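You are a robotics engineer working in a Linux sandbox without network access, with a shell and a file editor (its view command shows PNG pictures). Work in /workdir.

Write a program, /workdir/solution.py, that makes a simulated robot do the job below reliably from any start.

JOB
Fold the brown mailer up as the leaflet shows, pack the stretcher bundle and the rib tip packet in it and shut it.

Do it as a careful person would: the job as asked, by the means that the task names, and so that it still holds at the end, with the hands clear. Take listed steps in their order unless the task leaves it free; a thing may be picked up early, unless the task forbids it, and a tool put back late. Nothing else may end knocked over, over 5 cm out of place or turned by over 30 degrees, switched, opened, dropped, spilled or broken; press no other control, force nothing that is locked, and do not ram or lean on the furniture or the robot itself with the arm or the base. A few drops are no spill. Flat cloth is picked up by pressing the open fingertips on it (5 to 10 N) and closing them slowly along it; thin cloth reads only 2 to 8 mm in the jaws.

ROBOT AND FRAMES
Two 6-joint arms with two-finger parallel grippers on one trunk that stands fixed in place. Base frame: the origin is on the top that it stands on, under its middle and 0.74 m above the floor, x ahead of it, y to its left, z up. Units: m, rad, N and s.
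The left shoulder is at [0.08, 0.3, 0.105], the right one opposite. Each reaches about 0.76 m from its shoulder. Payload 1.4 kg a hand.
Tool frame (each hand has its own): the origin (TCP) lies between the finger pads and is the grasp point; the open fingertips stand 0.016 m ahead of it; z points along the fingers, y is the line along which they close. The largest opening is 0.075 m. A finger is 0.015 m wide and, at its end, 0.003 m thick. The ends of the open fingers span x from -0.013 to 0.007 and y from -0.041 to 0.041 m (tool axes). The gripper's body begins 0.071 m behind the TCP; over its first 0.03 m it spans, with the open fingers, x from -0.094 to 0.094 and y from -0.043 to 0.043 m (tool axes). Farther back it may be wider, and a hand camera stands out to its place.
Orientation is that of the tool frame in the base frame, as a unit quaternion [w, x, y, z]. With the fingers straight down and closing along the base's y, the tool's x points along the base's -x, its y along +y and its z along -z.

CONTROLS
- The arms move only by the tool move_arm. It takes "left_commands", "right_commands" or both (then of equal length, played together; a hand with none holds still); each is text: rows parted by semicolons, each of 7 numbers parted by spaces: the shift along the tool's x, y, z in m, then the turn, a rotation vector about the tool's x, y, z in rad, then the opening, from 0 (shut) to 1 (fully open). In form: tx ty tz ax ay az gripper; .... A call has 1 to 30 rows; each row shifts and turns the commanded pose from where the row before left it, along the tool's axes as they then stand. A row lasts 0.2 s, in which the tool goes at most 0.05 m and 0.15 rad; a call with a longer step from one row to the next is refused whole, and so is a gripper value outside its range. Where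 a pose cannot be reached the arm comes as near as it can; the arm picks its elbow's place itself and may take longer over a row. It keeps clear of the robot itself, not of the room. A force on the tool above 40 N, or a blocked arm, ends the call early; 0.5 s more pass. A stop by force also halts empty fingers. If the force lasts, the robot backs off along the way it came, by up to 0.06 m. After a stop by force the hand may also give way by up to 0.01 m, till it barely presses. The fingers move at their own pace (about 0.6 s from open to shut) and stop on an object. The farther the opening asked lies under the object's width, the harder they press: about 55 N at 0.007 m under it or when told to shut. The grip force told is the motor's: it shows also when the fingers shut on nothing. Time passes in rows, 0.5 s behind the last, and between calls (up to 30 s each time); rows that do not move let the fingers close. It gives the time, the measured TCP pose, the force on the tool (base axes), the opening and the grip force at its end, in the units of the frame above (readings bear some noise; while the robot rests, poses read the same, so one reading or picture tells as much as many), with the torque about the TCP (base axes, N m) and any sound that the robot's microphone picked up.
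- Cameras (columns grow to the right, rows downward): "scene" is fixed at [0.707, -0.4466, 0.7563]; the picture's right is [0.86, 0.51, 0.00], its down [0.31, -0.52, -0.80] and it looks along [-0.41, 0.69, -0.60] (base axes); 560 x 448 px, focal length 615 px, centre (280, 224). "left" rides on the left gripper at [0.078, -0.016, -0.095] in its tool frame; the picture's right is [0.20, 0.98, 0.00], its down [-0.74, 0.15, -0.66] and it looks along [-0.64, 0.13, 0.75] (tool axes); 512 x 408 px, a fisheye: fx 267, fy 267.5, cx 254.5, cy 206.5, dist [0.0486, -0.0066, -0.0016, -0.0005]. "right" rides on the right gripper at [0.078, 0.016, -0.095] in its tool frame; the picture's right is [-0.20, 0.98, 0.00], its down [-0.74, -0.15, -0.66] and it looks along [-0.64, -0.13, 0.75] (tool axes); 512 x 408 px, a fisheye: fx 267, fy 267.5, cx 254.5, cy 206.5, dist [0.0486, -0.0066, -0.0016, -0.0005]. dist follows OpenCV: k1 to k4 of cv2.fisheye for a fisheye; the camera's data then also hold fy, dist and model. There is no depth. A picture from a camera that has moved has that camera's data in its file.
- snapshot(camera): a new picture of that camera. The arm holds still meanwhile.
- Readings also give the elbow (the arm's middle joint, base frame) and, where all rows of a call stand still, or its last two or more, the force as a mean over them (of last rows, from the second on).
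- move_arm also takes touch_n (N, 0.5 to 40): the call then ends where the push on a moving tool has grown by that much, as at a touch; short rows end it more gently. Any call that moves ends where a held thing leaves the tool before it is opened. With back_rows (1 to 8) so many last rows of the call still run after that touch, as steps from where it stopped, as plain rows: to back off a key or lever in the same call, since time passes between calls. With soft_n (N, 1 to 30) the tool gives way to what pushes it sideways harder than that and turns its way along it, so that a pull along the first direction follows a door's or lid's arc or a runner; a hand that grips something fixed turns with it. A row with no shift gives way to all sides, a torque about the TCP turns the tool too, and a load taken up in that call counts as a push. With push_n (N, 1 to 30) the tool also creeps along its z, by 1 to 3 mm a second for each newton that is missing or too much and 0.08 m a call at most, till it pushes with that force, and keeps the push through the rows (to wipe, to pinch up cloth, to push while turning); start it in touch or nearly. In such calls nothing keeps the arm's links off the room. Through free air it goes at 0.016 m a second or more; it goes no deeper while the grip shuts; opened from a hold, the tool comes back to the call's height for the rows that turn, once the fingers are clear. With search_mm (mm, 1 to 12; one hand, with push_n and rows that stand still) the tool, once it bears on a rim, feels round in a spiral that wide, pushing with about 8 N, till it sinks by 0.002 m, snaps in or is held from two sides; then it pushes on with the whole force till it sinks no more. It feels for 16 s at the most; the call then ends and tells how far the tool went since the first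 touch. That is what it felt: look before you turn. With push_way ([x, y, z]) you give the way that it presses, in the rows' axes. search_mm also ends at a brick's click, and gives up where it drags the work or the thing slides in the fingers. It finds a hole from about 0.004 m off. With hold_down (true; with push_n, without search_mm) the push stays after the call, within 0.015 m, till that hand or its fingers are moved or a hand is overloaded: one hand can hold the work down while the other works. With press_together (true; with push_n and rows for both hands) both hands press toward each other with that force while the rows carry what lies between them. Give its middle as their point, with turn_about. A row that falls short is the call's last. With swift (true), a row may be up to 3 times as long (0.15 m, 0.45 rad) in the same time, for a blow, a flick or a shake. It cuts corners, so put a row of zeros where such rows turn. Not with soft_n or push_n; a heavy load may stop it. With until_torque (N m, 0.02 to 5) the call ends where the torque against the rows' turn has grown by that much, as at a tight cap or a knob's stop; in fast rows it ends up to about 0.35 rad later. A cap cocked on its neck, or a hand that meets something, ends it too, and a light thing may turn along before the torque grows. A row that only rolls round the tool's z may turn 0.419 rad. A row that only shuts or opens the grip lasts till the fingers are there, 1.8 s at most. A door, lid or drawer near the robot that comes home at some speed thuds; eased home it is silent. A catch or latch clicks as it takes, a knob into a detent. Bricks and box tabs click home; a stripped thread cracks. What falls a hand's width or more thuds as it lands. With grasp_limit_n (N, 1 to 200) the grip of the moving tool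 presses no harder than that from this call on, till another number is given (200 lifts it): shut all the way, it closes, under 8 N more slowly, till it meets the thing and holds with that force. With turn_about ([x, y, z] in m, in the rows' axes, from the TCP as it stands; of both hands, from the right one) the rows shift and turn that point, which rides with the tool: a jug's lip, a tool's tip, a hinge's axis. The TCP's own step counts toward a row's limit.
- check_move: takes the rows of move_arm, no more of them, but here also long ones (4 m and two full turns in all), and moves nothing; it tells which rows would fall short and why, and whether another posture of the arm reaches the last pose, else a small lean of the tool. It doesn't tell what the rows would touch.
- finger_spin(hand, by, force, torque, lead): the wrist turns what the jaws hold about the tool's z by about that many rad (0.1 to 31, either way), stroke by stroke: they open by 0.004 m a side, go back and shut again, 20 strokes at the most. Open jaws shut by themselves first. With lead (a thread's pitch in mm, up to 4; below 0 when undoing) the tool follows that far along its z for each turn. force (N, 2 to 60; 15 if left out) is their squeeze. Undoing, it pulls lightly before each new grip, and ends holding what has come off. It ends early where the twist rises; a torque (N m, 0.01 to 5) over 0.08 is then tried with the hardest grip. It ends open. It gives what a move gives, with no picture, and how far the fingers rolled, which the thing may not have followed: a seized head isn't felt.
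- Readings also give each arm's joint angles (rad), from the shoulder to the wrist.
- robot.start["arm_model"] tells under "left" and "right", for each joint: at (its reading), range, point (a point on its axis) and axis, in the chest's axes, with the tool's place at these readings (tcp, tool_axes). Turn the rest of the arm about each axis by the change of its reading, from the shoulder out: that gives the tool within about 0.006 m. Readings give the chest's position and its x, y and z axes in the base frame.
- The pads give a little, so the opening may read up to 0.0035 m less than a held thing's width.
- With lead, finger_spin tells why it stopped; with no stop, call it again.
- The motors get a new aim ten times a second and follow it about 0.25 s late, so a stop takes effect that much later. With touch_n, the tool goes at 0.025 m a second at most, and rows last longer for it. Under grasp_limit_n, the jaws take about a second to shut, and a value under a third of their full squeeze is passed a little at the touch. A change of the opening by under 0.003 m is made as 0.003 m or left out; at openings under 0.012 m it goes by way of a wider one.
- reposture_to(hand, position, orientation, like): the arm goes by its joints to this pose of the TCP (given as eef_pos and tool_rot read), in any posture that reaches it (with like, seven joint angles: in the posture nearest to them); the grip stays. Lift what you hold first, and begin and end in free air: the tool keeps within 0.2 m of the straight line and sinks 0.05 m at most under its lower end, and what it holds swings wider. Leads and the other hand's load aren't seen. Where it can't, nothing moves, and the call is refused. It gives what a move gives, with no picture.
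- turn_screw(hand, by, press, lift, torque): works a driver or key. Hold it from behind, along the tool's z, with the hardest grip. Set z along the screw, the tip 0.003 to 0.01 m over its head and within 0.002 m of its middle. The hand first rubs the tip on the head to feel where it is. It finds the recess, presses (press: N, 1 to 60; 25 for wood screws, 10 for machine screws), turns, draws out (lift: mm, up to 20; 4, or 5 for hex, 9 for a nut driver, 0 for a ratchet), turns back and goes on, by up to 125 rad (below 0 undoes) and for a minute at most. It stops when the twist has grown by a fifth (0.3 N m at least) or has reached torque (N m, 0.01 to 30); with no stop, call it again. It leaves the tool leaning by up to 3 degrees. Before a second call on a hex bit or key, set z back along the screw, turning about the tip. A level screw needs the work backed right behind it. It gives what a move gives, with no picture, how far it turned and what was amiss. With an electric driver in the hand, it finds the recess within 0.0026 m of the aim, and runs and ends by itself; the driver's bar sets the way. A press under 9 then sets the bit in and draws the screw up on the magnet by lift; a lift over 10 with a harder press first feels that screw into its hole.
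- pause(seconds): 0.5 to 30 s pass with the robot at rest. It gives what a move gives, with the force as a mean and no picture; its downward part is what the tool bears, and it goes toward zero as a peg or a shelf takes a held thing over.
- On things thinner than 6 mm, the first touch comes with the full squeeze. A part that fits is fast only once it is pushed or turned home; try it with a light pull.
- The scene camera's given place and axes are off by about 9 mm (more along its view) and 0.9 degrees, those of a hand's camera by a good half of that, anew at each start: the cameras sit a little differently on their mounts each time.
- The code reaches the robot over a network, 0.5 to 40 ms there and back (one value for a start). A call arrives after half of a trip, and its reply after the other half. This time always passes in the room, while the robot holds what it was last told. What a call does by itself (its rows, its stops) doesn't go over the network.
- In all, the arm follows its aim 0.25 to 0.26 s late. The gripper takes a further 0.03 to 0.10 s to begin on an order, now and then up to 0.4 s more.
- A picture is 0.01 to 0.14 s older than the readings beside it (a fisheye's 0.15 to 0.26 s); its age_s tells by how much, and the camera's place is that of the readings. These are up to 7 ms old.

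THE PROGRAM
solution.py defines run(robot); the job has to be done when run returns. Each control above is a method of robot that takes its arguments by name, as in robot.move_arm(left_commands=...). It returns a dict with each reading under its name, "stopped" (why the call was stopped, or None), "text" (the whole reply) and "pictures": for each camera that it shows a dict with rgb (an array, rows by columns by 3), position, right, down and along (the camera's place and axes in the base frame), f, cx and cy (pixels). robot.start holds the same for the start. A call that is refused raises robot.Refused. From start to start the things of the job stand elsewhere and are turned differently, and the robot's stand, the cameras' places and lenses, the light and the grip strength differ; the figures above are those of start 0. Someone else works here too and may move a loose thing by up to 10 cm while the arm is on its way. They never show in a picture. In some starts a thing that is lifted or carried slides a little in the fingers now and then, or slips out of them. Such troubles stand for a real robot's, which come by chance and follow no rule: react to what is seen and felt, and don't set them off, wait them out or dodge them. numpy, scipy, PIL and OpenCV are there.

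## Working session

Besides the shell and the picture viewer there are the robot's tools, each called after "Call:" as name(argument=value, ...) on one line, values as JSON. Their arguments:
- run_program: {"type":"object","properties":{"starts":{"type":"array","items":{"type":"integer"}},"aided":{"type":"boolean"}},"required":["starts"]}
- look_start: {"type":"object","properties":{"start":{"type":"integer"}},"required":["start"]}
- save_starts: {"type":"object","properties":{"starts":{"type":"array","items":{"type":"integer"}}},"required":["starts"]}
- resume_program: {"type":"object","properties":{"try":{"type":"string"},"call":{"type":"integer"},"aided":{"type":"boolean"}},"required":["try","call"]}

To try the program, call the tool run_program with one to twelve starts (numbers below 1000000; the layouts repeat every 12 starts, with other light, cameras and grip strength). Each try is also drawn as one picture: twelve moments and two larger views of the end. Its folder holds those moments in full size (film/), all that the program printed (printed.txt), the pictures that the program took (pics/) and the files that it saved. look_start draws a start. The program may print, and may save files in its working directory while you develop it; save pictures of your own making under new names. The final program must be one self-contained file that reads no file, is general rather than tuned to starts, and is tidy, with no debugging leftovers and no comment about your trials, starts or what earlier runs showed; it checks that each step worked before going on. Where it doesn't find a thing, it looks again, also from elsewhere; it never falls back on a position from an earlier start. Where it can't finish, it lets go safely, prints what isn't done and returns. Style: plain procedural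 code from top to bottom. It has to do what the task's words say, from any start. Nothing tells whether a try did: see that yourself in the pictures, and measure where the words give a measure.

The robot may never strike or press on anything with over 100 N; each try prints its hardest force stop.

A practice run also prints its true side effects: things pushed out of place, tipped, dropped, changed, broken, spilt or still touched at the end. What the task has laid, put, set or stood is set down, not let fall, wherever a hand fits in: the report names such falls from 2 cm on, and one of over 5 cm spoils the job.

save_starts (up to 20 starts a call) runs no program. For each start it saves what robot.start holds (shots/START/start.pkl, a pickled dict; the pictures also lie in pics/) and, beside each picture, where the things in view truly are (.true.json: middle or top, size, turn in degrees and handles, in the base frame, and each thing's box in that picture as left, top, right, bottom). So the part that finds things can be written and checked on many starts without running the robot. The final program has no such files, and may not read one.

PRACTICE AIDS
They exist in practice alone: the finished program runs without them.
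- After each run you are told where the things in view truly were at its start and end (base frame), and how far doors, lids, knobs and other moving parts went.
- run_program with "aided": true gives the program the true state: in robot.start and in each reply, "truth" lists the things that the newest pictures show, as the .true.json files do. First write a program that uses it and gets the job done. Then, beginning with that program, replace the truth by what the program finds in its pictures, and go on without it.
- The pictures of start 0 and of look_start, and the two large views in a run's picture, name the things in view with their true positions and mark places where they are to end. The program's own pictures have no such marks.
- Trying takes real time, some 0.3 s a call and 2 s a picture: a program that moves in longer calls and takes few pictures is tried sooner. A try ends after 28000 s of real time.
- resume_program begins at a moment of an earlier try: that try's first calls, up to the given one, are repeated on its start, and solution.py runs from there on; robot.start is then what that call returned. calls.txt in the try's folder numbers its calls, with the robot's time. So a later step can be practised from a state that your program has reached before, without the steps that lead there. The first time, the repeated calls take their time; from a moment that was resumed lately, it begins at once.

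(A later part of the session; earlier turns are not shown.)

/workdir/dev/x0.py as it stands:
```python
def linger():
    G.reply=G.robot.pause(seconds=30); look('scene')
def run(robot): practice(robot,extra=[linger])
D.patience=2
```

```bash
cd /workdir; cat src/50_walls.py
```

```text
# ---------------------------------------------------------------- the front and back walls

def spring(angle):
    """The moment (N m) that bends a long crease to this angle for the first time."""
    return 0.004 * angle + 0.04 * (angle > 0)


def blend(a, b, t):
    """A pose of the mailer on the way from one to another."""
    return between(Aim(*a), Aim(*b), float(np.clip(t, 0, 1)))[:2]


def free_space(box, outline):
    """How much more room than it needs the mailer has beside the board and, where it stands up, the robot."""
    points = box[0] + outline @ box[1].T
    posts = cdist(points[:, :2], [(0, 0), foot('left')[:2], foot('right')[:2]])
    return min(np.interp(cdist(points, G.board[:, :3]).min(), (0, 0.012, 0.02), (-0.03, -0.002, 0)),
               np.min(posts[points[:, 2] > 0.03], initial=1) - 0.058)


def find_place(box, work, folds=({},), ahead=(-2, 0, 1), turns=range(-4, 5)):
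    """The pose nearest to `box` in which the mailer has room for some folds, and the hands for some aims."""
    (c, B), outline = G.box, np.vstack([outline_of({**G.folds, **more})[::3] for more in folds])

    def worth(change):
        p, R = box[0] + change * [1, 1, 0], Rz(change[2] / 0.12) @ box[1]
        gaps = [free_space((p, R), outline)]
        for h, aim in work:
            aim = Aim(p + R @ B.T @ (aim.p - c), R @ B.T @ aim.R, None, R @ B.T @ aim.force, R @ B.T @ aim.torque)
            arm = fine_balls(h, ik(h, aim.p, aim.R), 0.3)
            gaps += [room(h, aim) - 0.012, (cdist(arm[:, :3], G.board[:, :3]) - arm[:, 3:] - G.board[:, 3]).min() - 0.006]
        return 10 * min(0, *gaps) - np.linalg.norm(change), (p, R)

    best = worth(ZERO)
    for change in sorted(itertools.product(ahead, range(-10, 11), turns), key=np.linalg.norm):
        if -np.linalg.norm(change) / 100 > best[0]:
            best = max(best, worth(V(*change) / 100), key=lambda found: found[0])
    print('   place', (1000 * (best[1][0] - box[0])).round(), round(heading_of(best[1][1]) - heading_of(box[1])), round(1000 * best[0]))  # dbg
    return best[1]


PRESS_POINTS = np.array([(x, s * y, 3) for s in (-1, 1) for x, y in
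                         ((0, 200), (0, 133), (0, 75), (-35, 85), (85, 75), (-85, 75), (-85, 30), (82, 120), (-82, 120),
                          (-170, 65), (-178, 113))]) / 1000


def pressing(point, R, box):
    return Aim(box[0] + box[1] @ point - R @ TIP, R, 0.0)


def drag_holds(target):
    """For each hand a place to press on the blank and a turn of the tool that leave room all the way to a target."""
    boxes = [blend(G.box, target, t) for t in (0, 0.5, 1)]
    turns = [downward(heading, lean, toward) for heading in range(0, 360, 45)
             for lean, toward in ((0, 0), (20, 0), (20, 70), (20, -70), (15, 140), (15, -140))]
    holds = {h: [] for h in SIDE}
    for point in PRESS_POINTS:
        if max((c + B @ point)[0] for c, B in boxes) < G.edge - 0.025:
            for h in SIDE:
                found = []
                for R in turns:
                    aims = [pressing(point, R, box) for box in boxes]
                    spare = room(h, shifted(aims[0], 0.04 * Z))
                    if spare > 0.03:
                        found.append((min(spare, *(room(h, aim) for aim in aims + [shifted(aims[2], 0.04 * Z)])), point, R, aims))
                holds[h] += [f for f in sorted(found, key=lambda f: -f[0])[:6] if f[0] > 0.03]
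    best = (0, None)
    for left in holds['left']:
        for right in holds['right']:
            span = np.linalg.norm(left[1] - right[1])
            worth = min(left[0], right[0], 0.07) + min(span, 0.3) / 5
            if span > 0.18 and worth > best[0] and all(apart(a, b) > 0.035 for a, b in zip(left[3], right[3])):
                best = worth, {'left': left[1:3], 'right': right[1:3]}
    return best[1]


def drag(holds, target, push=7.0):
    """Press on the flat blank with both hands and slide it to a target."""
    for h in SIDE:
        swing(h, shifted(pressing(*holds[h], G.box), 0.04 * Z))
    aims = {h: pressing(*holds[h], G.box) for h in SIDE}
    move(0.01, **{h: [shifted(aims[h], -0.003 * Z), aims[h]._replace(force=-push * Z)] for h in SIDE})
    st('pressed', *SIDE)
    holds = {h: (point + G.box[1].T @ (tool(h)[0] - aims[h].p) * [1, 1, 0], R) for h, (point, R) in holds.items()}
    rub = {h: 0.6 * push * unit(pressing(*holds[h], target).p - tool(h)[0]) for h in SIDE}
    for t in (0.3, 0.6, 0.85, 1, 1):
        aims = {h: pressing(*holds[h], blend(G.box, target, t)) for h in SIDE}
        move(0.012, **{h: [aims[h]._replace(force=rub[h] - push * Z)] for h in SIDE})
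        for h in SIDE:
            rub[h] = np.clip(rub[h] + 150 * (aims[h].p - tool(h)[0]) * [1, 1, 0], -10, 10)
    move(0.01, **{h: [aims[h]._replace(force=-push * Z / 2), shifted(aims[h], 0.04 * Z)] for h in SIDE})
    G.box = target
    for h in SIDE:
        swing(h, parked(h))


def drag_toward(goal):
    """Slide the blank as far toward a goal as the hands' reach and the board allow."""
    outline = outline_of(G.folds)[::3]
    needed = free_space(G.box, outline) - 0.002
    for shift, turn in ((1, 1), (1, 0.6), (0.6, 0.6), (0.6, 0.3), (0.3, 0.3), (0.6, 0), (0.3, 0), (0, 0.3)):
        target = blend(G.box, goal, shift)[0], blend(G.box, goal, turn)[1]
        if all(free_space(blend(G.box, target, t), outline) > needed for t in np.linspace(0.1, 1, 10)):
            holds = drag_holds(target)
            if holds:
                return drag(holds, target)
    raise Failed('the hands find no way to slide the blank')


def edge_place():
    box = placed(G.first, G.edge - 0.04, 0.14, np.interp(G.edge, (0.3, 0.43), (-43, -52)))
    return find_place(box, [], ahead=[0], turns=[0])


def drag_to_edge():
    """Slide the blank until a corner of its front wall stands out over the table's edge."""
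    goal = edge_place()
    for tries in range(8):
        shift, turn = gap_between(G.box, goal)
        print('drag', round(shift, 3), round(turn, 1))  # dbg
        if shift < 0.012 and turn < 3.5 + tries / 3:
            return
        drag_toward(goal)
        find_mailer()
    raise Failed('the blank could not be brought to the edge of the table')


def on_front(h, angle, y, lean, grip=None, depth=44, press=0.0, moment=0.0, box=None):
    """The aim that pinches the front wall, standing at `angle`, `depth` mm from its crease."""
    up, inward = V(cosd(angle), 0, sind(angle)), V(-sind(angle), 0, cosd(angle))
    R = frame(sind(lean) * Y - cosd(lean) * up, inward)
    torque = np.cross(-depth / 1000 * up, -press * Z) - moment * Y
    return on_box(h, V(54, y, 1.5) + depth * up, R, grip, -press * Z, torque, box=box)


def check_pinch(h):
    p, R = tool(h)
    shift, turn = gap_between((p, R), G.aim[h])
    if not 0.001 < width(h) < 0.007:
        raise Failed('the %s hand has no hold of the card' % h)
    if shift > 0.035 or turn > 12:
        raise Failed('the %s hand is held back' % h)


def take(h, pinch, *names, distance=0.07, rise=0.0, tilted=False):
    """Look from close by, then pinch the card; `pinch` gives the aim for what is known of the mailer."""
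    swing(h, shifted(backed(pinch(), distance), rise * Z))
    sight(h, *names, tilted=tilted)
    go(h, backed(pinch(), distance), pinch(), step=0.018)
    st('before pinch', h)
    set_grip(h, 0)
    check_pinch(h)


def leave(h, distance=0.06):
    """Stop pressing, let go, draw back and park."""
    slack = G.aim[h]._replace(force=ZERO, torque=ZERO)
    go(h, slack, slack, slack._replace(grip=max(0.45, G.grip[h])), grasp_limit_n=200)
    go(h, slack, backed(slack, distance), step=0.025)
    swing(h, parked(h))
    if G.holder == h:
        G.holder = None


def fold_front():
    """Fold the front wall far over and hold it there for a while, so that it then stands upright."""
    h = G.first
    if G.folds['front'] < 60:
        drag_to_edge()

    def pinch():
        aim = on_front(h, G.folds['front'], 60, 38, 0.45)
        return aim._replace(R=aim.R @ Rz(rad(-4) * SIDE[h]))

    take(h, pinch, distance=0.05, rise=0.1)
    home = find_place(placed(h, min(0.28, G.edge - 0.04), 0.14, 0), [(h, on_front(h, a, 60, 38)) for a in (90, 145)])
    start = G.folds['front']
    go(h, *(on_front(h, a, 60, 38, press=2 + spring(a) / 0.1, moment=spring(a), box=blend(G.box, home, (a - max(40, start)) / 65))
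            for a in np.arange(148, start, -5)[::-1]), step=0.02)
    st('fold', h)
    G.box, G.folds['front'] = home, 60
    check_pinch(h)
    G.reply = G.robot.pause(seconds=30)
    st('held', h)
    go(h, *(on_front(h, a, 60, 38, press=(a - 80) / 10, moment=(a - 88) / 100) for a in range(138, 87, -10)), step=0.02)
    G.folds.update({'front': 88, 'left front ear': -14, 'right front ear': -14})
    leave(h)
    observe()


def on_back_ear(h, angle, grip=None, press=0.0, moment=0.0, box=None):
    """The aim that pinches the hand's own back ear, and the wing beside it, with the back wall at `angle`."""
    up, outward = V(-cosd(angle), 0, sind(angle)), V(-sind(angle), 0, -cosd(angle))
    bent = turned(-rad(np.interp(angle, (115, 150), (0, 14))) * up)
    R = bent @ frame(sind(57) * Y - cosd(57) * up, outward)
    torque = np.cross(0.035 * Y - 0.046 * up, -press * Z) + moment * Y
    return on_box(h, V(-54, -97, 1.5) + 46 * up - 23 * bent @ Y, R, grip, -press * Z, torque, box=box)


def back_way(h):
    return [on_back_ear(h, a, None, 3 + spring(a) / 0.1, spring(a)) for a in range(60, 156, 5)]


def rolled(h, box, angle, pivot):
    """The mailer with a hand's own side lifted, turned about a line `pivot` mm beyond its middle."""
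    point, R = for_hand(h, pivot / 1000 * Y, Rx(-rad(angle)))
    return box[0] + box[1] @ (point - R @ point), box[1] @ R


def back_places(h):
    """Where the blank is tipped, and where its back wall is folded; on the way the lid rises past the robot."""
    rising = [{'back': angle} for angle in (10, 20, 35, 55)]
    pinch = on_back_ear(h, 0, box=rolled(h, G.box, 22, 141))
    return (find_place(placed(h, 0.315, 0.135, 12), [(h, pinch), (h, backed(pinch, 0.05))], rising[:2]),
            find_place(placed(h, min(0.29, G.edge - 0.025), 0.125, 8), [(h, aim) for aim in back_way(h)[1::6]], rising[2:]))


def fold_back():
    """One hand tips the blank by its front wall, so that the other can pinch the back ear and fold the wall by it."""
    h, g = G.first, OTHER[G.first]

    def handle(box, press=0.0):
        return on_front(g, 88, 0, 25, press=press, box=box)

    take(g, lambda: handle(G.box)._replace(grip=0.5))
    G.holder = g
    raised, home = back_places(h)
    go(g, *(handle(rolled(h, blend(G.box, raised, t), 25 * t, 141)) for t in np.linspace(0.2, 1, 5)), step=0.015)
    st('raised', g)
    check_pinch(g)
    p, R = rolled(h, raised, 22, 141)
    G.box = p + (tool(g)[0] - G.aim[g].p) * [1, 1, 0], R
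    G.folds.update({g + ' outer': 12, g + ' top': 6, g + ' inner': 5})
    observe(tilted=True)
    take(h, lambda: on_back_ear(h, G.folds['back'], 0.5), distance=0.05, tilted=True)
    way = [(t, G.folds['back'] * (1 - t) + 55 * t, blend(G.box, home, t)) for t in np.linspace(0.2, 1, 5)]
    move(0.015, **{h: [on_back_ear(h, a, None, 2 * t, spring(a), box) for t, a, box in way],
                   g: [handle(box, 3 * t ** 3) for t, a, box in way]})
    st('down', h, g)
    G.box = home
    G.folds.update({'back': 55, g + ' outer': 0, g + ' top': 0, g + ' inner': 0})
    go(h, on_back_ear(h, 55, None, 6, spring(55)))
    check_pinch(h)
    leave(g)
    go(h, *back_way(h), step=0.02)
    st('fold', h)
    check_pinch(h)
    go(h, *(on_back_ear(h, a, press=(a - 80) / 10, moment=(a - 85) / 100) for a in range(145, 84, -10)), step=0.02)
    G.folds['back'] = 74
    leave(h)
    observe()
```

```bash
cd /workdir; cat src/60_sides.py src/70_goods.py
```

```text
# ---------------------------------------------------------------- the side walls

def pointing(heading, elevation, roll):
    """Tool axes with the fingers pointing down at `elevation` toward a heading, their broad side `roll` right of up."""
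    z = V(cosd(elevation) * cosd(heading), cosd(elevation) * sind(heading), -sind(elevation))
    right = V(sind(heading), -cosd(heading), 0)
    return frame(z, np.cross(cosd(roll) * np.cross(right, z) + sind(roll) * right, z))


def ear_way(h, wall):
    """The aims with which the shut fingertips push an ear round its crease, nearly flat against its wall."""
    s, height, radius = (1, 28, 34) if wall == 'front' else (-1, np.interp(G.folds['back'], (75, 88), (23, 27)), 31.5)
    R = pointing(78, 40, 0) if s > 0 else pointing(136, 54, -155)
    hinge = V(s * (54 + height / np.tan(rad(G.folds[wall]))), -97.3, height)
    aims = []
    for angle in (-30 if s > 0 else -26, 0, 30, 60, 90, 115, 140, 158, 172):
        out, ahead = V(-s * sind(angle), -cosd(angle), 0), V(-s * cosd(angle), sind(angle), 0)
        point = hinge + (radius + 8 * (angle < 0)) * out - 4 * ahead
        aims.append(on_box(h, point, R, 0.0, 290 / radius * spring(max(angle, 0)) * ahead, tip=TIP))
    return aims


def holding(g, box=None, press=8.0):
    """The aim of the hand that holds the front wall upright."""
    return on_front(g, 88, -50, 35, press=press, box=box)


def hold_at(g, box):
    """Slide the mailer to a place by its front wall and hold it down there."""
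    if G.holder == OTHER[g]:
        leave(G.holder)
    if not G.holder:
        take(g, lambda: holding(g, press=0)._replace(grip=0.5))
        G.holder = g
    go(g, holding(g, press=0), *(holding(g, blend(G.box, box, t), 0) for t in (0.33, 0.67, 1)), holding(g, box), step=0.02)
    check_pinch(g)
    G.box = box
    observe()


def set_down_at(g, box):
    """Leave the mailer at a place."""
    shift, turn = gap_between(G.box, box)
    if shift > 0.015 or turn > 6:
        hold_at(g, box)
    if G.holder:
        leave(G.holder)
        observe()


def beside(h, aim, out, up):
    """An aim shifted out to the hand's own side of the mailer, and up (mm)."""
    return shifted(aim, G.box[1] @ V(0, out * SIDE[h], up) / 1000)


def fold_ear(h, wall):
    swing(h, beside(h, ear_way(h, wall)[0], 70, 24))
    sight(h)
    way = ear_way(h, wall)
    go(h, way[0], step=0.02)
    st('at ear', h)
    go(h, *way[1:], step=0.01)
    st('ear', h)
    square = way[4]._replace(force=ZERO)
    go(h, way[6]._replace(force=way[6].force / 2), square, beside(h, square, 70, 24), step=0.015)
    G.folds['%s %s ear' % (h, wall)] = 90


# The inner fingertip's way round a side flap: its x, y and z and the opening (mm), the fingers' elevation and
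# their tilt toward the front wall (degrees), and the push along y and z (N).
SCOOP = ((6, -245, 22, 0, 30, 0, 0, 0), (6, -197, 18, 0, 30, 0, 0, 0), (6, -180, 68, 0, 30, 0, 1, 1),
         (6, -160, 85, 20, 32, 0, 1, 1), (6, -145, 93, 42, 35, 0, 1, 0.5), (6, -128, 98, 62, 39, 0, 1.2, 0.5),
         (6, -100, 100, 62, 46, 0, 1.5, 0), (6, -76, 95, 62, 48, 0, 1.5, -1), (6, -64, 87, 56, 50, 0, 0.5, -1.5),
         (6, -62, 75, 50, 62, 0, 0.5, -2), (6, -190, 100, 62, 52, 0, 0, 0))
ROLL = ((8, -180, 88, 62, 68, 18, 0, 0), (8, -145, 90, 62, 64, 18, 0.5, 0), (8, -112, 100, 62, 56, 18, 1.2, 0),
        (8, -76, 95, 62, 52, 18, 1.5, -1), (8, -64, 86, 55, 52, 18, 0.5, -1.5), (8, -62, 73, 48, 65, 18, 0.5, -2),
        (6, -62, 55, 43, 80, 15, 0.5, -3), (4, -64, 38, 40, 90, 10, 0, -2), (3, -68, 28, 35, 90, 7, 0, -1),
        (3, -81, 28, 22, 90, 7, 0, 0), (3, -96, 31, 0, 90, 7, 0, 0))


def roll_aim(h, x, y, z, opening, elevation, tilt, *push):
    R = Ry(rad(tilt)) @ pointing(np.interp(elevation, (40, 60), (85, 90)), elevation, 90)
    return on_box(h, (x, y, z), R, opening / 75, V(0, *push), tip=TIP + opening / 2000 * Y)


def side_place(h):
    """Where a hand can fold the ears and the flap on its own side."""
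    box = placed(h, min(0.26, G.edge - 0.08), *((0.09, 10) if h == G.first else (0.03, 15)))
    aims = [beside(h, ear_way(h, wall)[k], out, out / 3) for wall in ('front', 'back') for k, out in ((0, 70), (0, 0), (4, 70), (4, 0), (8, 0))]
    aims += [beside(h, roll_aim(h, *SCOOP[k]), 0, up) for k, up in ((0, 45), (0, 0), (9, 0), (-1, 0))]
    return find_place(box, [(OTHER[h], holding(OTHER[h]))] + [(h, aim) for aim in aims])


def fold_ears(h):
    hold_at(OTHER[h], side_place(h))
    fold_ear(h, 'front')
    fold_ear(h, 'back')
    swing(h, parked(h))
    if h == G.first:
        G.folds['back'] = 56
    expect({h + ' front ear': 90, h + ' back ear': 90})


def lift_flap(h):
    """Get under the side flap while the other hand tips the mailer, and curl it, so that it stays up by itself."""
    g = OTHER[h]
    hold_at(g, side_place(h))
    swing(h, beside(h, roll_aim(h, *SCOOP[0]), 0, 45))
    level = G.box
    sight(h)
    way = [roll_aim(h, *point) for point in SCOOP]
    go(g, holding(g, level, 0), holding(g, rolled(h, level, 17, 141 if h == G.first else 101), 0.5), step=0.015)
    st('rolled', g)
    go(h, *way[:2], step=0.015)
    go(g, holding(g, level), step=0.015)
    st('level', h, g)
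    go(h, *way[2:-1], step=0.013)
    st('curl', h)
    go(h, *way[8:5:-1], way[-1], step=0.015)
    swing(h, parked(h))
    G.folds[h + ' top'] = 30
    expect({h + ' outer': 48})


def tip_on_box(h):
    """Where the middle between the fingertips is in the mailer's frame (mm), written for the right hand."""
    (p, R), (c, B) = tool(h), G.box
    return for_hand(h, 1000 * B.T @ (p + R @ TIP - c), R)[0]


def squeeze(h):
    """Squeeze the inner wall upright. Its tabs scrape over the floor and stick, so the grip is eased and renewed."""
    go(h, roll_aim(h, *ROLL[-1]), step=0.01)
    for _ in range(8):
        set_grip(h, 0, grasp_limit_n=200)
        st('squeezed %.0fN' % G.reply[h + '_gripper_force'], h)
        if width(h) < 0.0105:
            return
        set_grip(h, 0, grasp_limit_n=8)
        st('eased %.0fN' % G.reply[h + '_gripper_force'], h)
    raise Failed('the inner wall does not come upright')


def seat_tabs(h):
    """Rub the inner wall down, so that its tabs catch. Gives the wall's place."""
    wall = tip_on_box(h)[1]
    aim = roll_aim(h, 3, wall, 28, 0, 90, 7, 0, 0)
    set_grip(h, 0, grasp_limit_n=13)
    go(h, aim._replace(force=-30 * Z), aim._replace(force=-30 * Z), step=0.005)
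    st('rubbed', h)
    go(h, aim._replace(force=-8 * Z), step=0.01)
    set_grip(h, 10.6 / 75, grasp_limit_n=200)
    st('eased', h)
    set_grip(h, 0.3)
    st('opened', h)
    go(h, roll_aim(h, 6, wall + 12, 88, 24, 90, 7, 0, 0), step=0.02)
    return wall


def press_top(h, wall):
    """Press on the wall's top until the tabs click."""
    def on_top(y, z, push=0):
        return on_box(h, (8, y, z), pointing(90, 90, 30), 0.0, -push * Z, tip=TIP)

    y = wall + 0.5
    go(h, on_top(y, 88), on_top(y, 74), step=0.02)
    y += wall + 0.5 - tip_on_box(h)[1]
    go(h, on_top(y, 74), on_top(y, 61), step=0.005)
    st('touch', h)
    for push in (18, 25, 31):
        if 'click' not in G.heard:
            go(h, on_top(y, 63, push), on_top(y, 63, push), step=0.005)
            st('press', h)
    go(h, on_top(y, 63), on_top(y, 95), step=0.02)
    return 'click' in G.heard


def on_far_ear(h, angle, grip=None, press=0.0):
    """The aim that pinches the hand's own back ear from above, with the back wall at `angle`."""
    up, inward = V(-cosd(angle), 0, sind(angle)), V(sind(angle), 0, cosd(angle))
    R = frame(sind(39) * Y - cosd(39) * up, inward)
    return on_box(h, V(-54, -126, 1.5) + 44 * up, R, grip, -press * Z, np.cross(0.035 * Y - 0.042 * up, -press * Z))


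def rolling_work(h):
    aims = [roll_aim(h, *ROLL[k]) for k in (0, 3, 6, 10)]
    return [(h, aim) for aim in (backed(aims[0], 0.03), *aims, aims[3]._replace(force=-30 * Z))]


def square_back(g):
    """Hold the back wall upright, since its ear would else keep the first side wall from clicking home."""
    work = [(g, holding(g)), (g, backed(on_far_ear(g, 55), 0.06)), (g, on_far_ear(g, 88)), *rolling_work(OTHER[g])]
    set_down_at(g, find_place(placed(g, min(0.28, G.edge - 0.04), -0.035, 27), work))
    take(g, lambda: on_far_ear(g, G.folds['back'], 0.5), 'back', distance=0.06)
    G.holder = g
    go(g, *(on_far_ear(g, a, press=6) for a in np.linspace(G.folds['back'], 89, 4)), step=0.015)
    st('square', g)
    G.folds['back'] = 87
    observe()


def lock_side(h):
    """Roll the side flap over the ears and press its tabs home."""
    g = OTHER[h]
    if h == G.first:
        square_back(g)
    else:
        hold_at(g, find_place(side_place(h), [(g, holding(g)), *rolling_work(h)]))
    swing(h, backed(roll_aim(h, *ROLL[0]), 0.03))
    sight(h)
    way = [roll_aim(h, *point) for point in ROLL]
    go(h, *way[:4], step=0.013)
    st('over', h)
    go(h, *way[4:9], step=0.01)
    st('astride', h)
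    follow(h, way[8:10])
    save('astride')  # dbg
    G.folds[h + ' outer'] = 90
    if h != G.first:
        leave(g)
    G.heard = ''
    squeeze(h)
    wall = seat_tabs(h)
    if 'click' not in G.heard and not press_top(h, wall):
        G.folds.update({h + ' outer': 50, h + ' top': 36, h + ' inner': 70})
        raise Failed('the side wall did not click home')
    G.folds.update({h + ' top': 83, h + ' inner': 97, 'back': 88})
    swing(h, parked(h))
    if G.holder:
        leave(g)
    observe()


# ---------------------------------------------------------------- the goods

# Each good's size and that of its coloured mark (m), its x in the mailer (mm), and the hand's lean as it lays it there.
Good = namedtuple('Good', 'size mark place lean')
GOODS = {'rib tip packet': Good(V(0.07, 0.045, 0.019), V(0.07, 0.018), -19, 13),
         'stretcher bundle': Good(V(0.144, 0.022, 0.018), V(0.058, 0.022), 23, -5)}
BOARD = 0.009


def spot_good(name, view, floor=BOARD):
    """A good's pose, from its mark: the packet's red stripe or the bundle's yellow band. None if it does not show."""
    size, mark = GOODS[name][:2]
    top, cell, packet = floor + size[2], 0.0015, 'packet' in name
    rgb, points = from_above(view, top, cell)
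    r, g, b = np.moveaxis(rgb, -1, 0) / (rgb.sum(-1) + 30)
    shown = (r - g > 0.19) if packet else (g - b > 0.2) & (r - g > -0.02)
    shown &= (points[..., 0] < G.edge + 0.02) & (points[..., 0] > -0.08)
    shown = cv2.morphologyEx(np.uint8(shown), cv2.MORPH_CLOSE, np.ones((5, 5)))
    best = (1, None)
    for contour in cv2.findContours(shown, cv2.RETR_EXTERNAL, cv2.CHAIN_APPROX_SIMPLE)[0]:
        m = cv2.moments(cv2.convexHull(contour))
        if m['m00'] * cell ** 2 < mark.prod() / 3:
            continue
        spread, axes = np.linalg.eigh(np.array([[m['mu02'], m['mu11']], [m['mu11'], m['mu20']]]) / m['m00'])
        middle = points[0, 0] + cell * V(m['m01'], m['m10'], 0) / m['m00']
        B = Rz(np.arctan2(axes[1, 1], axes[0, 1]))
        slant = size[2] * B.T @ (view.p - middle) / (view.p - middle)[2]
        flank = 0 if packet else slant[1]
        misfit = np.abs(cell * (np.sqrt(12 * spread[::-1]) + 1) - mark - V(0, abs(flank))).max() / 0.018
        beside = np.array([(x, s * 0.02, 0) if packet else (s * 0.05, x / 8, 0) for s in (1, -1) for x in (-0.025, 0.025)])
        near = sample(view.rgb, project(view, middle + beside[None] @ B.T))[0]
        plain = (np.ptp(near, axis=1) / (near.max(1) + 20)).reshape(2, 2).mean(1)
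        if packet:
            middle = middle + np.sign(plain[1] - plain[0]) * (size[1] - mark[1]) / 2 * B[:, 1]
        if misfit < best[0] and plain.min() < 0.3:
            best = misfit, (middle - flank / 2 * B[:, 1] - size[2] / 2 * Z, B)
    return best[1]


def lookouts():
    """Hands and aims from which the whole table in front of the robot can be searched."""
    return [(h, Aim(*for_hand(h, V(x, y, 0.15), downward(heading, 5)), 1.0))
            for x, y, heading in ((0.26, -0.5, -45), (0.12, -0.53, -90), (0.27, -0.15, 140)) for h in SIDE]


def search_good(name):
    """Find a good with the scene camera, or else with the hands' cameras."""
    G.goods[name] = spot_good(name, look('scene'))
    for h, aim in lookouts():
        if G.goods[name] is None and clearance(h, ik(h, aim.p, aim.R), 1.0, things_in_the_way()) > 0.01:
            swing(h, aim)
            G.goods[name] = spot_good(name, look(h))
            swing(h, parked(h))
    if G.goods[name] is None:
        raise Failed('the %s is nowhere to be seen' % name)


def find_goods():
    """Find the goods, and by them their board."""
    for name in GOODS:
        search_good(name)
    a, b = (pose[0] * [1, 1, 0] for pose in G.goods.values())
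    along = unit(b - a)
    G.board = np.array([(*(p + side * np.cross(Z, along) + BOARD / 2 * Z), BOARD / 2)
                        for p in np.linspace(a - 0.035 * along, b + 0.086 * along, 22) for side in np.linspace(-0.05, 0.05, 9)])


def gripping(pose, pitch, along, grip=None):
    """The aim that holds a good across its width, the fingertips just above its underside."""
    c, B = pose
    R = B @ Ry(rad(180 - pitch))
    return Aim(c + B @ V(along, 0, -0.007) - R @ TIP, R, grip)


def packed_pose(name, way):
    """The pose in which a good meets the mailer's floor, its length pointing to the left (1) or right (-1)."""
    (size, _, x, lean), (c, B) = GOODS[name], G.box
    point = V(x / 1000, -way * (0.072 - size[0] / 2) / 2, CARD + size[2] / 2 + size[1] / 2 * abs(sind(lean)))
    return c + B @ point, B @ Ry(rad(lean)) @ Rz(rad(90 * way))


def best_grip(name):
    """The hand, its hold on a good and the way round to lay it that leave the arm most room."""
    (c, B), found = G.goods[name], []
    holds = [(0, 0), (10, 0), (20, 0)] if 'packet' in name else [(0, -0.03), (5, -0.015), (12, 0), (20, 0), (20, 0.015), (25, 0.03)]
    for h, turn, hold, way in itertools.product(SIDE, (0, np.pi), holds, (1, -1)):
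        aims = gripping((c, B @ Rz(turn)), *hold), gripping(packed_pose(name, way), *hold)
        spare = min(room(h, shifted(aim, height * Z)) for aim in aims for height in (0, 0.085))
        found.append((min(spare, 0.05) - abs(hold[1]) / 3 - abs(hold[0] - 12) / 3000, h, (c, B @ Rz(turn)), hold, way))
    return max(found, key=lambda f: f[0])[1:]


def hover_over(name):
    """Bring a hand over a good and look, until it is seen right below."""
    h = None
    for _ in range(6):
        before, (h, pose, hold, way) = h, best_grip(name)
        if before not in (None, h):
            swing(before, parked(before))
        swing(h, shifted(gripping(pose, *hold, 1.0), 0.07 * Z))
        G.goods[name] = seen = spot_good(name, look(h))
        if seen is None:
            swing(h, parked(h))
            search_good(name)
        elif np.linalg.norm(seen[0] - pose[0]) < 0.012 and abs(seen[1][:, 0] @ pose[1][:, 0]) > cosd(10):
            return h, (seen[0], seen[1] @ Rz(np.pi * (seen[1][:, 0] @ pose[1][:, 0] < 0))), hold, way
    raise Failed('no hand could get over the %s' % name)


def is_held(h, name):
    return abs(width(h) - GOODS[name].size[1] + 0.001) < 0.006


def pick_up(h, name, pose, hold):
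    """Feel for what the good lies on, grip it just above that and lift it."""
    aim = gripping(pose, *hold, min(1.0, GOODS[name].size[1] / 0.075 + 0.4))
    go(h, shifted(aim, 0.025 * Z), step=0.02)
    aim = shifted(aim, (G.aim[h].p - tool(h)[0]) * [1, 1, 0])
    go(h, shifted(aim, -0.009 * Z), step=0.008)
    st('down', h)
    rise = tool(h)[0][2] - aim.p[2]
    if rise < 0.008:
        go(h, shifted(aim, (rise + 0.002) * Z))
        set_grip(h, 0, grasp_limit_n=30)
    if rise >= 0.008 or not is_held(h, name):
        set_grip(h, aim.grip)
    G.carried = h, name, G.aim[h]
    go(h, shifted(G.aim[h], 0.085 * Z), step=0.02)
    return is_held(h, name)


def lay_in(h, name, hold, way):
    """Carry a good over the mailer, lower it to the floor and let go."""
    aim = gripping(packed_pose(name, way), *hold)
    swing(h, backed(aim, 0.09), GOODS[name].size[0] / 2 + abs(hold[1]))
    if not is_held(h, name):
        return
    sight(h)
    aim = gripping(packed_pose(name, way), *hold)
    go(h, backed(aim, 0.06), step=0.015)
    aim = shifted(aim, (G.aim[h].p - tool(h)[0]) * [1, 1, 0])
    go(h, shifted(aim, -0.003 * Z), step=0.01)
    st('laid', h)
    set_grip(h, (width(h) + 0.008) / 0.075)
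    go(h, backed(aim, 0.09), step=0.015)


def is_packed(name):
    (c, B), (p, R), size = G.box, G.goods[name], GOODS[name].size
    reach = np.abs(B.T @ (p - c)) + np.abs(B.T @ R) @ size / 2
    print('reach', reach.round(3), (B.T @ (p - c)).round(3))  # dbg
    return reach[0] < 0.056 and reach[1] < 0.092


def pack(name):
    set_down_at(OTHER[G.first], find_place(lid_place(G.first, -15), [(OTHER[G.first], holding(OTHER[G.first]))]))
    for _ in range(5):
        h, pose, hold, way = hover_over(name)
        dbg_good(name, h, hold, way, pose)  # dbg
        if pick_up(h, name, pose, hold):
            lay_in(h, name, hold, way)
        G.carried = None
        set_grip(h, G.grip[h] or 0.5, grasp_limit_n=200)
        G.goods[name] = spot_good(name, look(h), CARD)
        swing(h, parked(h))
        if G.goods[name] is None:
            search_good(name)
        observe()
        if is_packed(name):
            del G.goods[name]
            return
    raise Failed('the %s could not be laid in the mailer' % name)
```

```bash
cd /workdir; cat src/80_lid.py src/85_steps.py; dev/mk dev/x0.py; cat dev/sub.py
```

```text
# ---------------------------------------------------------------- the lid

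def on_lid(h, grip=None, press=0.0):
    """The aim that pinches the upright lid across its flat wing."""
    return on_box(h, (-54, -62, 116), pointing(90, 42, 180), grip, -press * Z, tip=TIP)


def by_front_finger(h, point, opening, R, push=ZERO):
    """The aim that puts the fingertip nearer to the front wall at a point (mm)."""
    return on_box(h, point, R, opening / 75, push, tip=TIP + np.sign(R[0, 1]) * opening / 2000 * Y)


def tuck_way(h):
    """One finger pushes the tuck flap over; not far, since its spring is to hold the lid shut."""
    aims = []
    for angle, opening in ((-30, 45), (0, 45), (25, 55), (50, 66), (75, 70), *((a, 70) for a in range(96, 145, 8))):
        out, ahead = V(sind(angle), 0, cosd(angle)), V(cosd(angle), 0, -sind(angle))
        push = np.interp(angle, (0, 25, 75, 102), (0, 5, 4, 4)) * ahead
        aims.append(by_front_finger(h, V(-54, -35, 169.5) + 43 * out, opening, pointing(90, 52, 0), push))
    return aims


def tuck_angle(h, p, R):
    """How far round the tuck flap's crease the front fingertip of a tool pose is, with the lid upright."""
    c, B = G.box
    x, _, z = B.T @ (p + R @ (TIP + np.sign(B[:, 0] @ R[:, 1]) * width(h) / 2 * Y) - c) - V(-0.054, 0, 0.1695)
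    print('   tuck angle %.0f r %.0f' % (deg(np.arctan2(x, z)) + 3, 1000 * np.hypot(x, z)))  # dbg
    return deg(np.arctan2(x, z)) + 3


def wing_way(h):
    """The same for a wing."""
    aims = []
    for angle, opening in ((-28, 40), (0, 40), (25, 50), (50, 60), (75, 66), (100, 62), (120, 50), (140, 35), (160, 19), (175, 0)):
        out, ahead = V(sind(angle), -cosd(angle), 0), V(cosd(angle), sind(angle), 0)
        push = 12 * spring(max(angle, 0)) * ahead * [angle < 130, 1, 1]
        aims.append(by_front_finger(h, V(-54, -89.4, 114) + 40 * out - 3 * ahead, opening, pointing(90, 42, 180), push))
    return aims


def lid_point(lid, y, reach):
    """A point on the lid's outside, `reach` mm from its hinge."""
    return V(-54, y, 64.5) + Ry(rad(lid)) @ V(-1.5, 0, reach)


def astride(h, lid, opening, tilt, push):
    """The aim with the rear fingertip on the lid's outside and the other one beyond the tuck flap's crease."""
    R = Ry(rad(tilt)) @ pointing(90, 47, 0)
    return on_box(h, lid_point(lid, -15, 63), R, opening / 75, -push * Z, tip=TIP - np.sign(R[0, 1]) * opening / 2000 * Y)


def lid_place(h, heading, y=0.0):
    return placed(h, min(0.27, G.edge - 0.055), y, heading)


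def fold_tuck(h):
    g = OTHER[h]
    work = [(g, holding(g)), (g, on_lid(g)), (g, backed(on_lid(g), 0.085)), *((h, aim) for aim in tuck_way(h)[::4])]
    set_down_at(g, find_place(lid_place(h, -15), work))
    take(g, lambda: on_lid(g, 0.45), distance=0.085)
    G.holder = g
    go(g, on_lid(g, press=8))
    st('lid held', g)
    swing(h, shifted(tuck_way(h)[0], 0.055 * Z))
    sight(h)
    way = tuck_way(h)
    go(h, way[0], step=0.02)
    follow(h, way[1:], lambda p, R: tuck_angle(h, p, R) > 114)
    go(h, *(aim._replace(force=ZERO) for aim in (way[6], way[4], way[3], way[2], backed(way[2], 0.02))), step=0.015)
    G.folds['tuck'] = 60
    swing(h, parked(h))
    leave(g, 0.085)
    expect({'tuck': 60})


def fold_wing(h):
    g = OTHER[h]
    work = [(g, holding(g)), (h, beside(h, wing_way(h)[0], 45, 5)), *((h, aim) for aim in wing_way(h)[::3])]
    hold_at(g, find_place(lid_place(h, 20), work))
    swing(h, beside(h, wing_way(h)[0], 45, 5))
    sight(h)
    way = wing_way(h)
    go(h, way[0], step=0.02)
    st('behind', h)
    go(h, *way[1:7], step=0.01)
    st('wing', h)
    go(h, *way[7:], step=0.006)
    st('flat', h)
    go(h, *(aim._replace(force=aim.force / 4) for aim in way[-2:3:-1]), beside(h, way[4]._replace(force=ZERO), 45, 5), step=0.015)
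    G.folds[h + ' wing'] = 89
    swing(h, parked(h))
    expect({h + ' wing': 89})


def on_tuck(h, lid, tuck, opening, radius=43):
    """The aim with one fingertip on the tuck flap and the other one behind the lid, against both their springs."""
    R = Ry(rad(lid + tuck))
    point = lid_point(lid, -15, 105) + 1.5 * Ry(rad(lid)) @ X + R @ V(-2, 0, radius)
    push = np.interp(tuck, (65, 115), (0, 4)) * R @ X + (lid > 5) * spring(lid) / 0.063 * Ry(rad(lid)) @ X
    return by_front_finger(h, point, opening, Ry(rad(lid - 31)) @ pointing(90, 47, 0), push)


def lid_angle(h, p, R):
    """How far round the lid's hinge the rear fingertip of a tool pose is."""
    c, B = G.box
    x, _, z = B.T @ (p + R @ (TIP - np.sign(B[:, 0] @ R[:, 1]) * width(h) / 2 * Y) - c) - V(-0.054, 0, 0.0645)
    print('   lid angle %.0f r %.0f' % (deg(np.arctan2(x, z)) + 1.5, 1000 * np.hypot(x, z)))  # dbg
    return deg(np.arctan2(x, z)) + 1.5


def lower_lid(h):
    """Take lid and tuck flap between the fingertips, bend the flap in and bring its end down behind the front wall."""
    swing(h, shifted(on_tuck(h, G.folds['lid'], 50, 60, 47), 0.03 * Z))
    sight(h, 'tuck')
    lids = np.linspace(G.folds['lid'], np.clip(G.folds['lid'], 4, 34), 6)
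    go(h, *(on_tuck(h, *step) for step in zip(lids, (50, 65, 80, 92, 104, 113), (60, 60, 60, 60, 56, 49), (47, 47, 46, 45, 44, 43))), step=0.008)
    st('arc', h)
    if not follow(h, [on_tuck(h, lid, 113, 48) for lid in (*np.arange(lids[-1] + 6, 63, 6), 64, 64, 64)], lambda p, R: lid_angle(h, p, R) > 62):
        raise Failed('the lid did not come down')


def shut_lid(h):
    g = OTHER[h]
    if G.folds['lid'] < 65:
        work = [(g, holding(g)), (h, on_tuck(h, 0, 50, 60)), (h, on_tuck(h, 64, 113, 48)), (h, astride(h, 91, 70, 0, 0))]
        set_down_at(g, find_place(lid_place(h, -2, 0.035), work))
        lower_lid(h)
    else:
        swing(h, shifted(astride(h, 60, 70, 0, 0), 0.03 * Z))
    way = [astride(h, *step) for step in ((66, 49, 29, 5), (69, 50, 20, 6), (72, 58, 10, 6), (78, 66, 0, 7), (85, 70, 0, 8), (91, 70, 0, 9), (91, 70, 0, 12))]
    follow(h, [aim for aim in way if G.folds['lid'] < 65 or aim.grip > 0.8], lambda p, R: lid_angle(h, p, R) > 99)
    G.folds.update(lid=90, tuck=90)
    go(h, astride(h, 88, 70, 0, 0), astride(h, 70, 70, 0, 0), astride(h, 45, 70, 0, 0), shifted(astride(h, 45, 70, 0, 0), 0.02 * Z), step=0.01)
    swing(h, parked(h))
    G.reply = G.robot.pause(seconds=3)
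    observe('lid')
    if G.folds['lid'] < 83:
        raise Failed('the lid does not stay shut')


# ---------------------------------------------------------------- the job

def let_go():
    """Put back what is carried, release the mailer and park both hands."""
    for h in sorted(SIDE, key=lambda h: h == G.holder):
        try:
            G.aim[h] = Aim(*tool(h))
            if G.carried and G.carried[0] == h and is_held(*G.carried[:2]):
                swing(h, shifted(G.carried[2], 0.085 * Z), 0.09)
                go(h, G.carried[2], step=0.015)
                set_grip(h, (width(h) + 0.02) / 0.075)
            if np.linalg.norm(G.aim[h].p - parked(h).p) > 0.03:
                leave(h)
            anchor(h, parked(h))
        except (Failed, G.robot.Refused) as trouble:
            print('The %s hand could not draw back: %s' % (h, trouble))
    G.holder = G.carried = None


def find_mailer(*names):
    """Find the mailer and some of its folds with the scene camera, or else with the hands' cameras."""
    found = observe(*names)
    for (x, heading), h in itertools.product(((0.3, 100), (0.38, 120)), SIDE):
        if not found:
            swing(h, shifted(Aim(*for_hand(h, V(x, -0.3, 0.14), downward(heading, 25)), 1.0), G.box[0] * Y))
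            found = locate(h, names, False)
            swing(h, parked(h))
    if not found:
        raise Failed('the mailer is nowhere to be seen')


def steps():
    """The steps in the leaflet's order: what each is for, its function and argument, and the folds that it moves."""
    h, g = G.first, OTHER[G.first]
    found = [('the front wall', fold_front, (), ['front']), ('the back wall', fold_back, (), ['back'])]
    for k in (h, g):
        found += [('the %s ears' % k, fold_ears, [k], ['back', k + ' front ear', k + ' back ear']),
                  ('the %s flap' % k, lift_flap, [k], [k + ' outer']),
                  ('the %s side wall' % k, lock_side, [k], ['back', k + ' outer'])]
    found += [('the ' + name, pack, [name], []) for name in GOODS]
    found += [('the tuck flap', fold_tuck, [h], ['tuck'])]
    found += [('the %s wing' % k, fold_wing, [k], [k + ' wing']) for k in (g, h)]
    return found + [('the lid', shut_lid, [h], ['lid', 'tuck'])]


def attempt(what, step, arguments, names):
    for left in range(3, -1, -1):
        try:
            return step(*arguments)
        except (Failed, G.robot.Refused) as trouble:
            print('Trouble with %s: %s.' % (what, trouble))
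            st('FAILED', *SIDE)
            if not left:
                raise
        let_go()
        find_mailer(*names)
def sub(path, old, new):
    path='/workdir/src/'+path; s=open(path).read(); assert s.count(old)==1,(path,old,s.count(old)); open(path,'w').write(s.replace(old,new))
def swap(path, start, end, new):
    path='/workdir/src/'+path; s=open(path).read(); a=s.index(start); b=s.index(end,a) if end else len(s); open(path,'w').write(s[:a]+new+s[b:])
```

Call:
run_program(starts=[48,49,50,51,52,53,54,55,56,57,58,59], aided=true)

```text
start 48: the program ran to its end; ended at 582 s after 240 calls; force stops 0; side effects: spares tips is still touched; picture: runs/076_start48/film.png
truly, at the start (base frame, m): brown mailer middle [0.257, 0.204, 0.002], turned 52.0 degrees; stretcher bundle middle [0.125, 0.55, 0.018], turned -177.0 degrees; brown mailer inside top [0.254, 0.206, 0.003], turned 52.0 degrees; rib tip packet middle [0.268, 0.552, 0.019], turned 94.0 degrees; brown mailer right front ear middle [0.398, 0.248, 0.002], turned to -0.0 degrees (shut 90.0, open 0.0); brown mailer right wall top middle [0.36, 0.336, 0.002], turned to 0.0 degrees (shut 90.0, open 0.0); brown mailer right outer wall middle [0.338, 0.308, 0.002], turned to -0.0 degrees (shut 90.0, open 0.0); brown mailer right inner wall middle [0.381, 0.363, 0.002], turned to 0.0 degrees (shut 90.0, open 0.0); brown mailer right back ear middle [0.265, 0.351, 0.002], turned to 0.0 degrees (shut 90.0, open 0.0); brown mailer front wall middle [0.324, 0.151, 0.002], turned to 0.0 degrees (shut 90.0, open 0.0); brown mailer back wall middle [0.189, 0.256, 0.002], turned to -0.0 degrees (shut 90.0, open 0.0); brown mailer right lid wing middle [0.193, 0.397, 0.002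], turned to 0.0 degrees (shut 90.0, open 0.0); brown mailer lid middle [0.123, 0.308, 0.002], turned to -0.0 degrees (shut 90.0, open 0.0); brown mailer left front ear middle [0.249, 0.056, 0.002], turned to -0.0 degrees (shut 90.0, open 0.0); brown mailer left outer wall middle [0.175, 0.099, 0.002], turned to -0.0 degrees (shut 90.0, open 0.0); brown mailer left back ear middle [0.116, 0.16, 0.002], turned to 0.0 degrees (shut 90.0, open 0.0)
truly, at the end (base frame, m): brown mailer middle [0.269, -0.02, 0.002], turned 72.0 degrees; stretcher bundle middle [0.125, 0.55, 0.018], turned -177.0 degrees; brown mailer inside top [0.266, -0.019, 0.003], turned 72.0 degrees; rib tip packet middle [0.288, 0.032, 0.099], turned -107.0 degrees; brown mailer right wall top middle [0.299, 0.073, 0.065], turned to 81.4 degrees (shut 90.0, open 0.0); brown mailer right inner wall middle [0.298, 0.069, 0.035], turned to 97.9 degrees (shut 90.0, open 0.0); brown mailer right lid wing middle [0.25, 0.105, 0.117], turned to -0.4 degrees (shut 90.0, open 0.0); brown mailer lid middle [0.215, -0.003, 0.117], turned to -1.1 degrees (shut 90.0, open 0.0); brown mailer right outer wall middle [0.3, 0.076, 0.033], turned to 89.6 degrees (shut 90.0, open 0.0); brown mailer front wall middle [0.321, -0.037, 0.033], turned to 89.5 degrees (shut 90.0, open 0.0); brown mailer back wall middle [0.218, -0.003, 0.033], turned to 89.1 degrees (shut 90.0, open 0.0); brown mailer tuck flap middle [0.213, -0.002, 0.197], turned to 0.1 degrees (shut 90.0, open 0.0); brown mailer left wall top middle [0.24, -0.113, 0.065], turned to 83.1 degrees (shut 90.0, open 0.0); brown mailer left inner wall middle [0.241, -0.109, 0.034], turned to 96.2 degrees (shut 90.0, open 0.0); brown mailer left front ear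 middle [0.269, -0.122, 0.032], turned to 89.5 degrees (shut 90.0, open 0.0); brown mailer left outer wall middle [0.239, -0.116, 0.033], turned to 89.6 degrees (shut 90.0, open 0.0)
truly, parts that move: brown mailer right front ear turns from 90 (shut) to 0 (open) degrees: -0 at the start, -27.3 to 172 on the way, 89.5 at the end; brown mailer right wall top turns from 90 (shut) to 0 (open) degrees: 0 at the start, 0 to 99.4 on the way, 81.4 at the end; brown mailer right outer wall turns from 90 (shut) to 0 (open) degrees: -0 at the start, -0.8 to 90.4 on the way, 89.6 at the end; brown mailer right inner wall turns from 90 (shut) to 0 (open) degrees: 0 at the start, 0 to 104.3 on the way, 97.9 at the end; brown mailer right back ear turns from 90 (shut) to 0 (open) degrees: 0 at the start, -3 to 172 on the way, 89.5 at the end; brown mailer front wall turns from 90 (shut) to 0 (open) degrees: 0 at the start, -2.9 to 147.7 on the way, 89.5 at the end; brown mailer back wall turns from 90 (shut) to 0 (open) degrees: -0 at the start, -0.5 to 143.8 on the way, 89.1 at the end; brown mailer right lid wing turns from 90 (shut) to 0 (open) degrees: 0 at the start, -0.5 to 1.3 on the way, -0.4 at the end
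FAILED in the rib tip packet: PicklingError("Can't pickle <class '<run_path>.Aim'>: import of module '<run_path>' failed") 240 []

start 49: the program ran to its end; ended at 154 s after 70 calls; force stops 0; side effects: none; picture: runs/076_start49/film.png
truly, at the start (base frame, m): brown mailer middle [0.209, -0.174, 0.002], turned 92.0 degrees; stretcher bundle middle [0.059, 0.146, 0.018], turned -179.0 degrees; brown mailer inside top [0.205, -0.174, 0.003], turned 92.0 degrees; rib tip packet middle [0.202, 0.144, 0.019], turned 92.0 degrees; brown mailer left front ear middle [0.298, -0.292, 0.002], turned to -0.0 degrees (shut 90.0, open 0.0); brown mailer front wall middle [0.294, -0.171, 0.002], turned to -0.0 degrees (shut 90.0, open 0.0); brown mailer left outer wall middle [0.214, -0.306, 0.002], turned to -0.0 degrees (shut 90.0, open 0.0); brown mailer left wall top middle [0.215, -0.341, 0.002], turned to 0.0 degrees (shut 90.0, open 0.0); brown mailer left inner wall middle [0.216, -0.375, 0.002], turned to 0.0 degrees (shut 90.0, open 0.0); brown mailer left back ear middle [0.129, -0.298, 0.002], turned to 0.0 degrees (shut 90.0, open 0.0); brown mailer right front ear middle [0.289, -0.05, 0.002], turned to -0.0 degrees (shut 90.0, open 0.0); brown mailer back wall middle [0.124, -0.177, 0.002], turned to -0.0 degrees (shut 90.0, open 0.0); brown mailer right outer wall middle [0.205, -0.041, 0.002], turned to -0.0 degrees (shut 90.0, open 0.0); goods board middle [0.104, 0.146, 0.005], turned 89.0 degrees; brown mailer left lid wing middle [0.044, -0.292, 0.002], turned to 0.0 degrees (shut 90.0, open 0.0); brown mailer right back ear middle [0.121, -0.055, 0.002], turned to 0.0 degrees (shut 90.0, open 0.0)
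truly, at the end (base frame, m): brown mailer middle [0.209, -0.174, 0.002], turned 92.0 degrees; stretcher bundle middle [0.059, 0.146, 0.018], turned -179.0 degrees; brown mailer inside top [0.205, -0.174, 0.003], turned 92.0 degrees; rib tip packet middle [0.202, 0.144, 0.019], turned 92.0 degrees; brown mailer left inner wall middle [0.216, -0.375, 0.002], turned to 0.0 degrees (shut 90.0, open 0.0); brown mailer left wall top middle [0.215, -0.341, 0.002], turned to 0.0 degrees (shut 90.0, open 0.0); brown mailer left outer wall middle [0.214, -0.306, 0.002], turned to -0.0 degrees (shut 90.0, open 0.0); brown mailer left front ear middle [0.298, -0.292, 0.002], turned to -0.0 degrees (shut 90.0, open 0.0); brown mailer left back ear middle [0.129, -0.298, 0.002], turned to 0.0 degrees (shut 90.0, open 0.0); brown mailer left lid wing middle [0.044, -0.292, 0.002], turned to 0.0 degrees (shut 90.0, open 0.0); brown mailer front wall middle [0.294, -0.171, 0.002], turned to -0.0 degrees (shut 90.0, open 0.0); brown mailer back wall middle [0.124, -0.177, 0.002], turned to -0.0 degrees (shut 90.0, open 0.0); goods board middle [0.104, 0.146, 0.005], turned 89.0 degrees; brown mailer lid middle [0.04, -0.18, 0.002], turned to -0.0 degrees (shut 90.0, open 0.0)
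truly, parts that move: brown mailer left front ear turns from 90 (shut) to 0 (open) degrees: -0 at the start, -0 to -0 on the way, -0 at the end; brown mailer front wall turns from 90 (shut) to 0 (open) degrees: -0 at the start, -0 to -0 on the way, -0 at the end; brown mailer left outer wall turns from 90 (shut) to 0 (open) degrees: -0 at the start, -0 to -0 on the way, -0 at the end; brown mailer left wall top turns from 90 (shut) to 0 (open) degrees: 0 at the start, 0 to 0 on the way, 0 at the end; brown mailer left inner wall turns from 90 (shut) to 0 (open) degrees: 0 at the start, 0 to 0 on the way, 0 at the end; brown mailer left back ear turns from 90 (shut) to 0 (open) degrees: 0 at the start, 0 to 0 on the way, 0 at the end; brown mailer right front ear turns from 90 (shut) to 0 (open) degrees: -0 at the start, -0 to -0 on the way, -0 at the end; brown mailer back wall turns from 90 (shut) to 0 (open) degrees: -0 at the start, -0 to -0 on the way, -0 at the end
FAILED in start: Failed('the stretcher bundle is nowhere to be seen') 70 []

start 50: the program ran to its end; ended at 694 s after 294 calls; force stops 0; side effects: spares tips is still touched; picture: runs/076_start50/film.png
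truly, at the start (base frame, m): brown mailer middle [0.21, 0.158, 0.002], turned 59.0 degrees; stretcher bundle middle [0.123, 0.602, 0.018], turned 104.0 degrees; brown mailer inside top [0.206, 0.161, 0.003], turned 59.0 degrees; rib tip packet middle [0.154, 0.462, 0.019], turned 15.0 degrees; brown mailer right inner wall middle [0.314, 0.331, 0.002], turned to 0.0 degrees (shut 90.0, open 0.0); brown mailer right front ear middle [0.344, 0.219, 0.002], turned to -0.0 degrees (shut 90.0, open 0.0); brown mailer right wall top middle [0.296, 0.302, 0.002], turned to 0.0 degrees (shut 90.0, open 0.0); brown mailer right outer wall middle [0.278, 0.272, 0.002], turned to -0.0 degrees (shut 90.0, open 0.0); brown mailer right back ear middle [0.2, 0.306, 0.002], turned to 0.0 degrees (shut 90.0, open 0.0); brown mailer front wall middle [0.283, 0.114, 0.002], turned to 0.0 degrees (shut 90.0, open 0.0); brown mailer back wall middle [0.136, 0.203, 0.002], turned to -0.0 degrees (shut 90.0, open 0.0); brown mailer right lid wing middle [0.123, 0.343, 0.002], turned to 0.0 degrees (shut 90.0, open 0.0); brown mailer left front ear middle [0.219, 0.011, 0.002], turned to -0.0 degrees (shut 90.0, open 0.0); brown mailer lid middle [0.065, 0.246, 0.002], turned to -0.0 degrees (shut 90.0, open 0.0); brown mailer left outer wall middle [0.141, 0.045, 0.002], turned to -0.0 degrees (shut 90.0, open 0.0); goods board middle [0.133, 0.558, 0.005], turned 12.0 degrees
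truly, at the end (base frame, m): brown mailer middle [0.273, -0.009, 0.002], turned 73.0 degrees; stretcher bundle middle [0.123, 0.602, 0.018], turned 104.0 degrees; rib tip packet middle [0.288, 0.025, 0.101], turned -107.0 degrees; brown mailer right wall top middle [0.302, 0.084, 0.065], turned to 83.3 degrees (shut 90.0, open 0.0); brown mailer lid middle [0.219, 0.007, 0.117], turned to -1.0 degrees (shut 90.0, open 0.0); brown mailer right inner wall middle [0.301, 0.08, 0.034], turned to 96.0 degrees (shut 90.0, open 0.0); brown mailer right lid wing middle [0.253, 0.115, 0.117], turned to 1.0 degrees (shut 90.0, open 0.0); brown mailer right outer wall middle [0.303, 0.087, 0.033], turned to 89.6 degrees (shut 90.0, open 0.0); brown mailer front wall middle [0.325, -0.026, 0.033], turned to 89.2 degrees (shut 90.0, open 0.0); brown mailer back wall middle [0.221, 0.007, 0.033], turned to 89.2 degrees (shut 90.0, open 0.0); brown mailer tuck flap middle [0.216, 0.008, 0.197], turned to -0.0 degrees (shut 90.0, open 0.0); brown mailer left wall top middle [0.244, -0.103, 0.065], turned to 83.0 degrees (shut 90.0, open 0.0); brown mailer left inner wall middle [0.245, -0.099, 0.034], turned to 96.3 degrees (shut 90.0, open 0.0); brown mailer left outer wall middle [0.243, -0.106, 0.033], turned to 89.6 degrees (shut 90.0, open 0.0); brown mailer left lid wing middle [0.185, -0.1, 0.117], turned to 0.0 degrees (shut 90.0, open 0.0)
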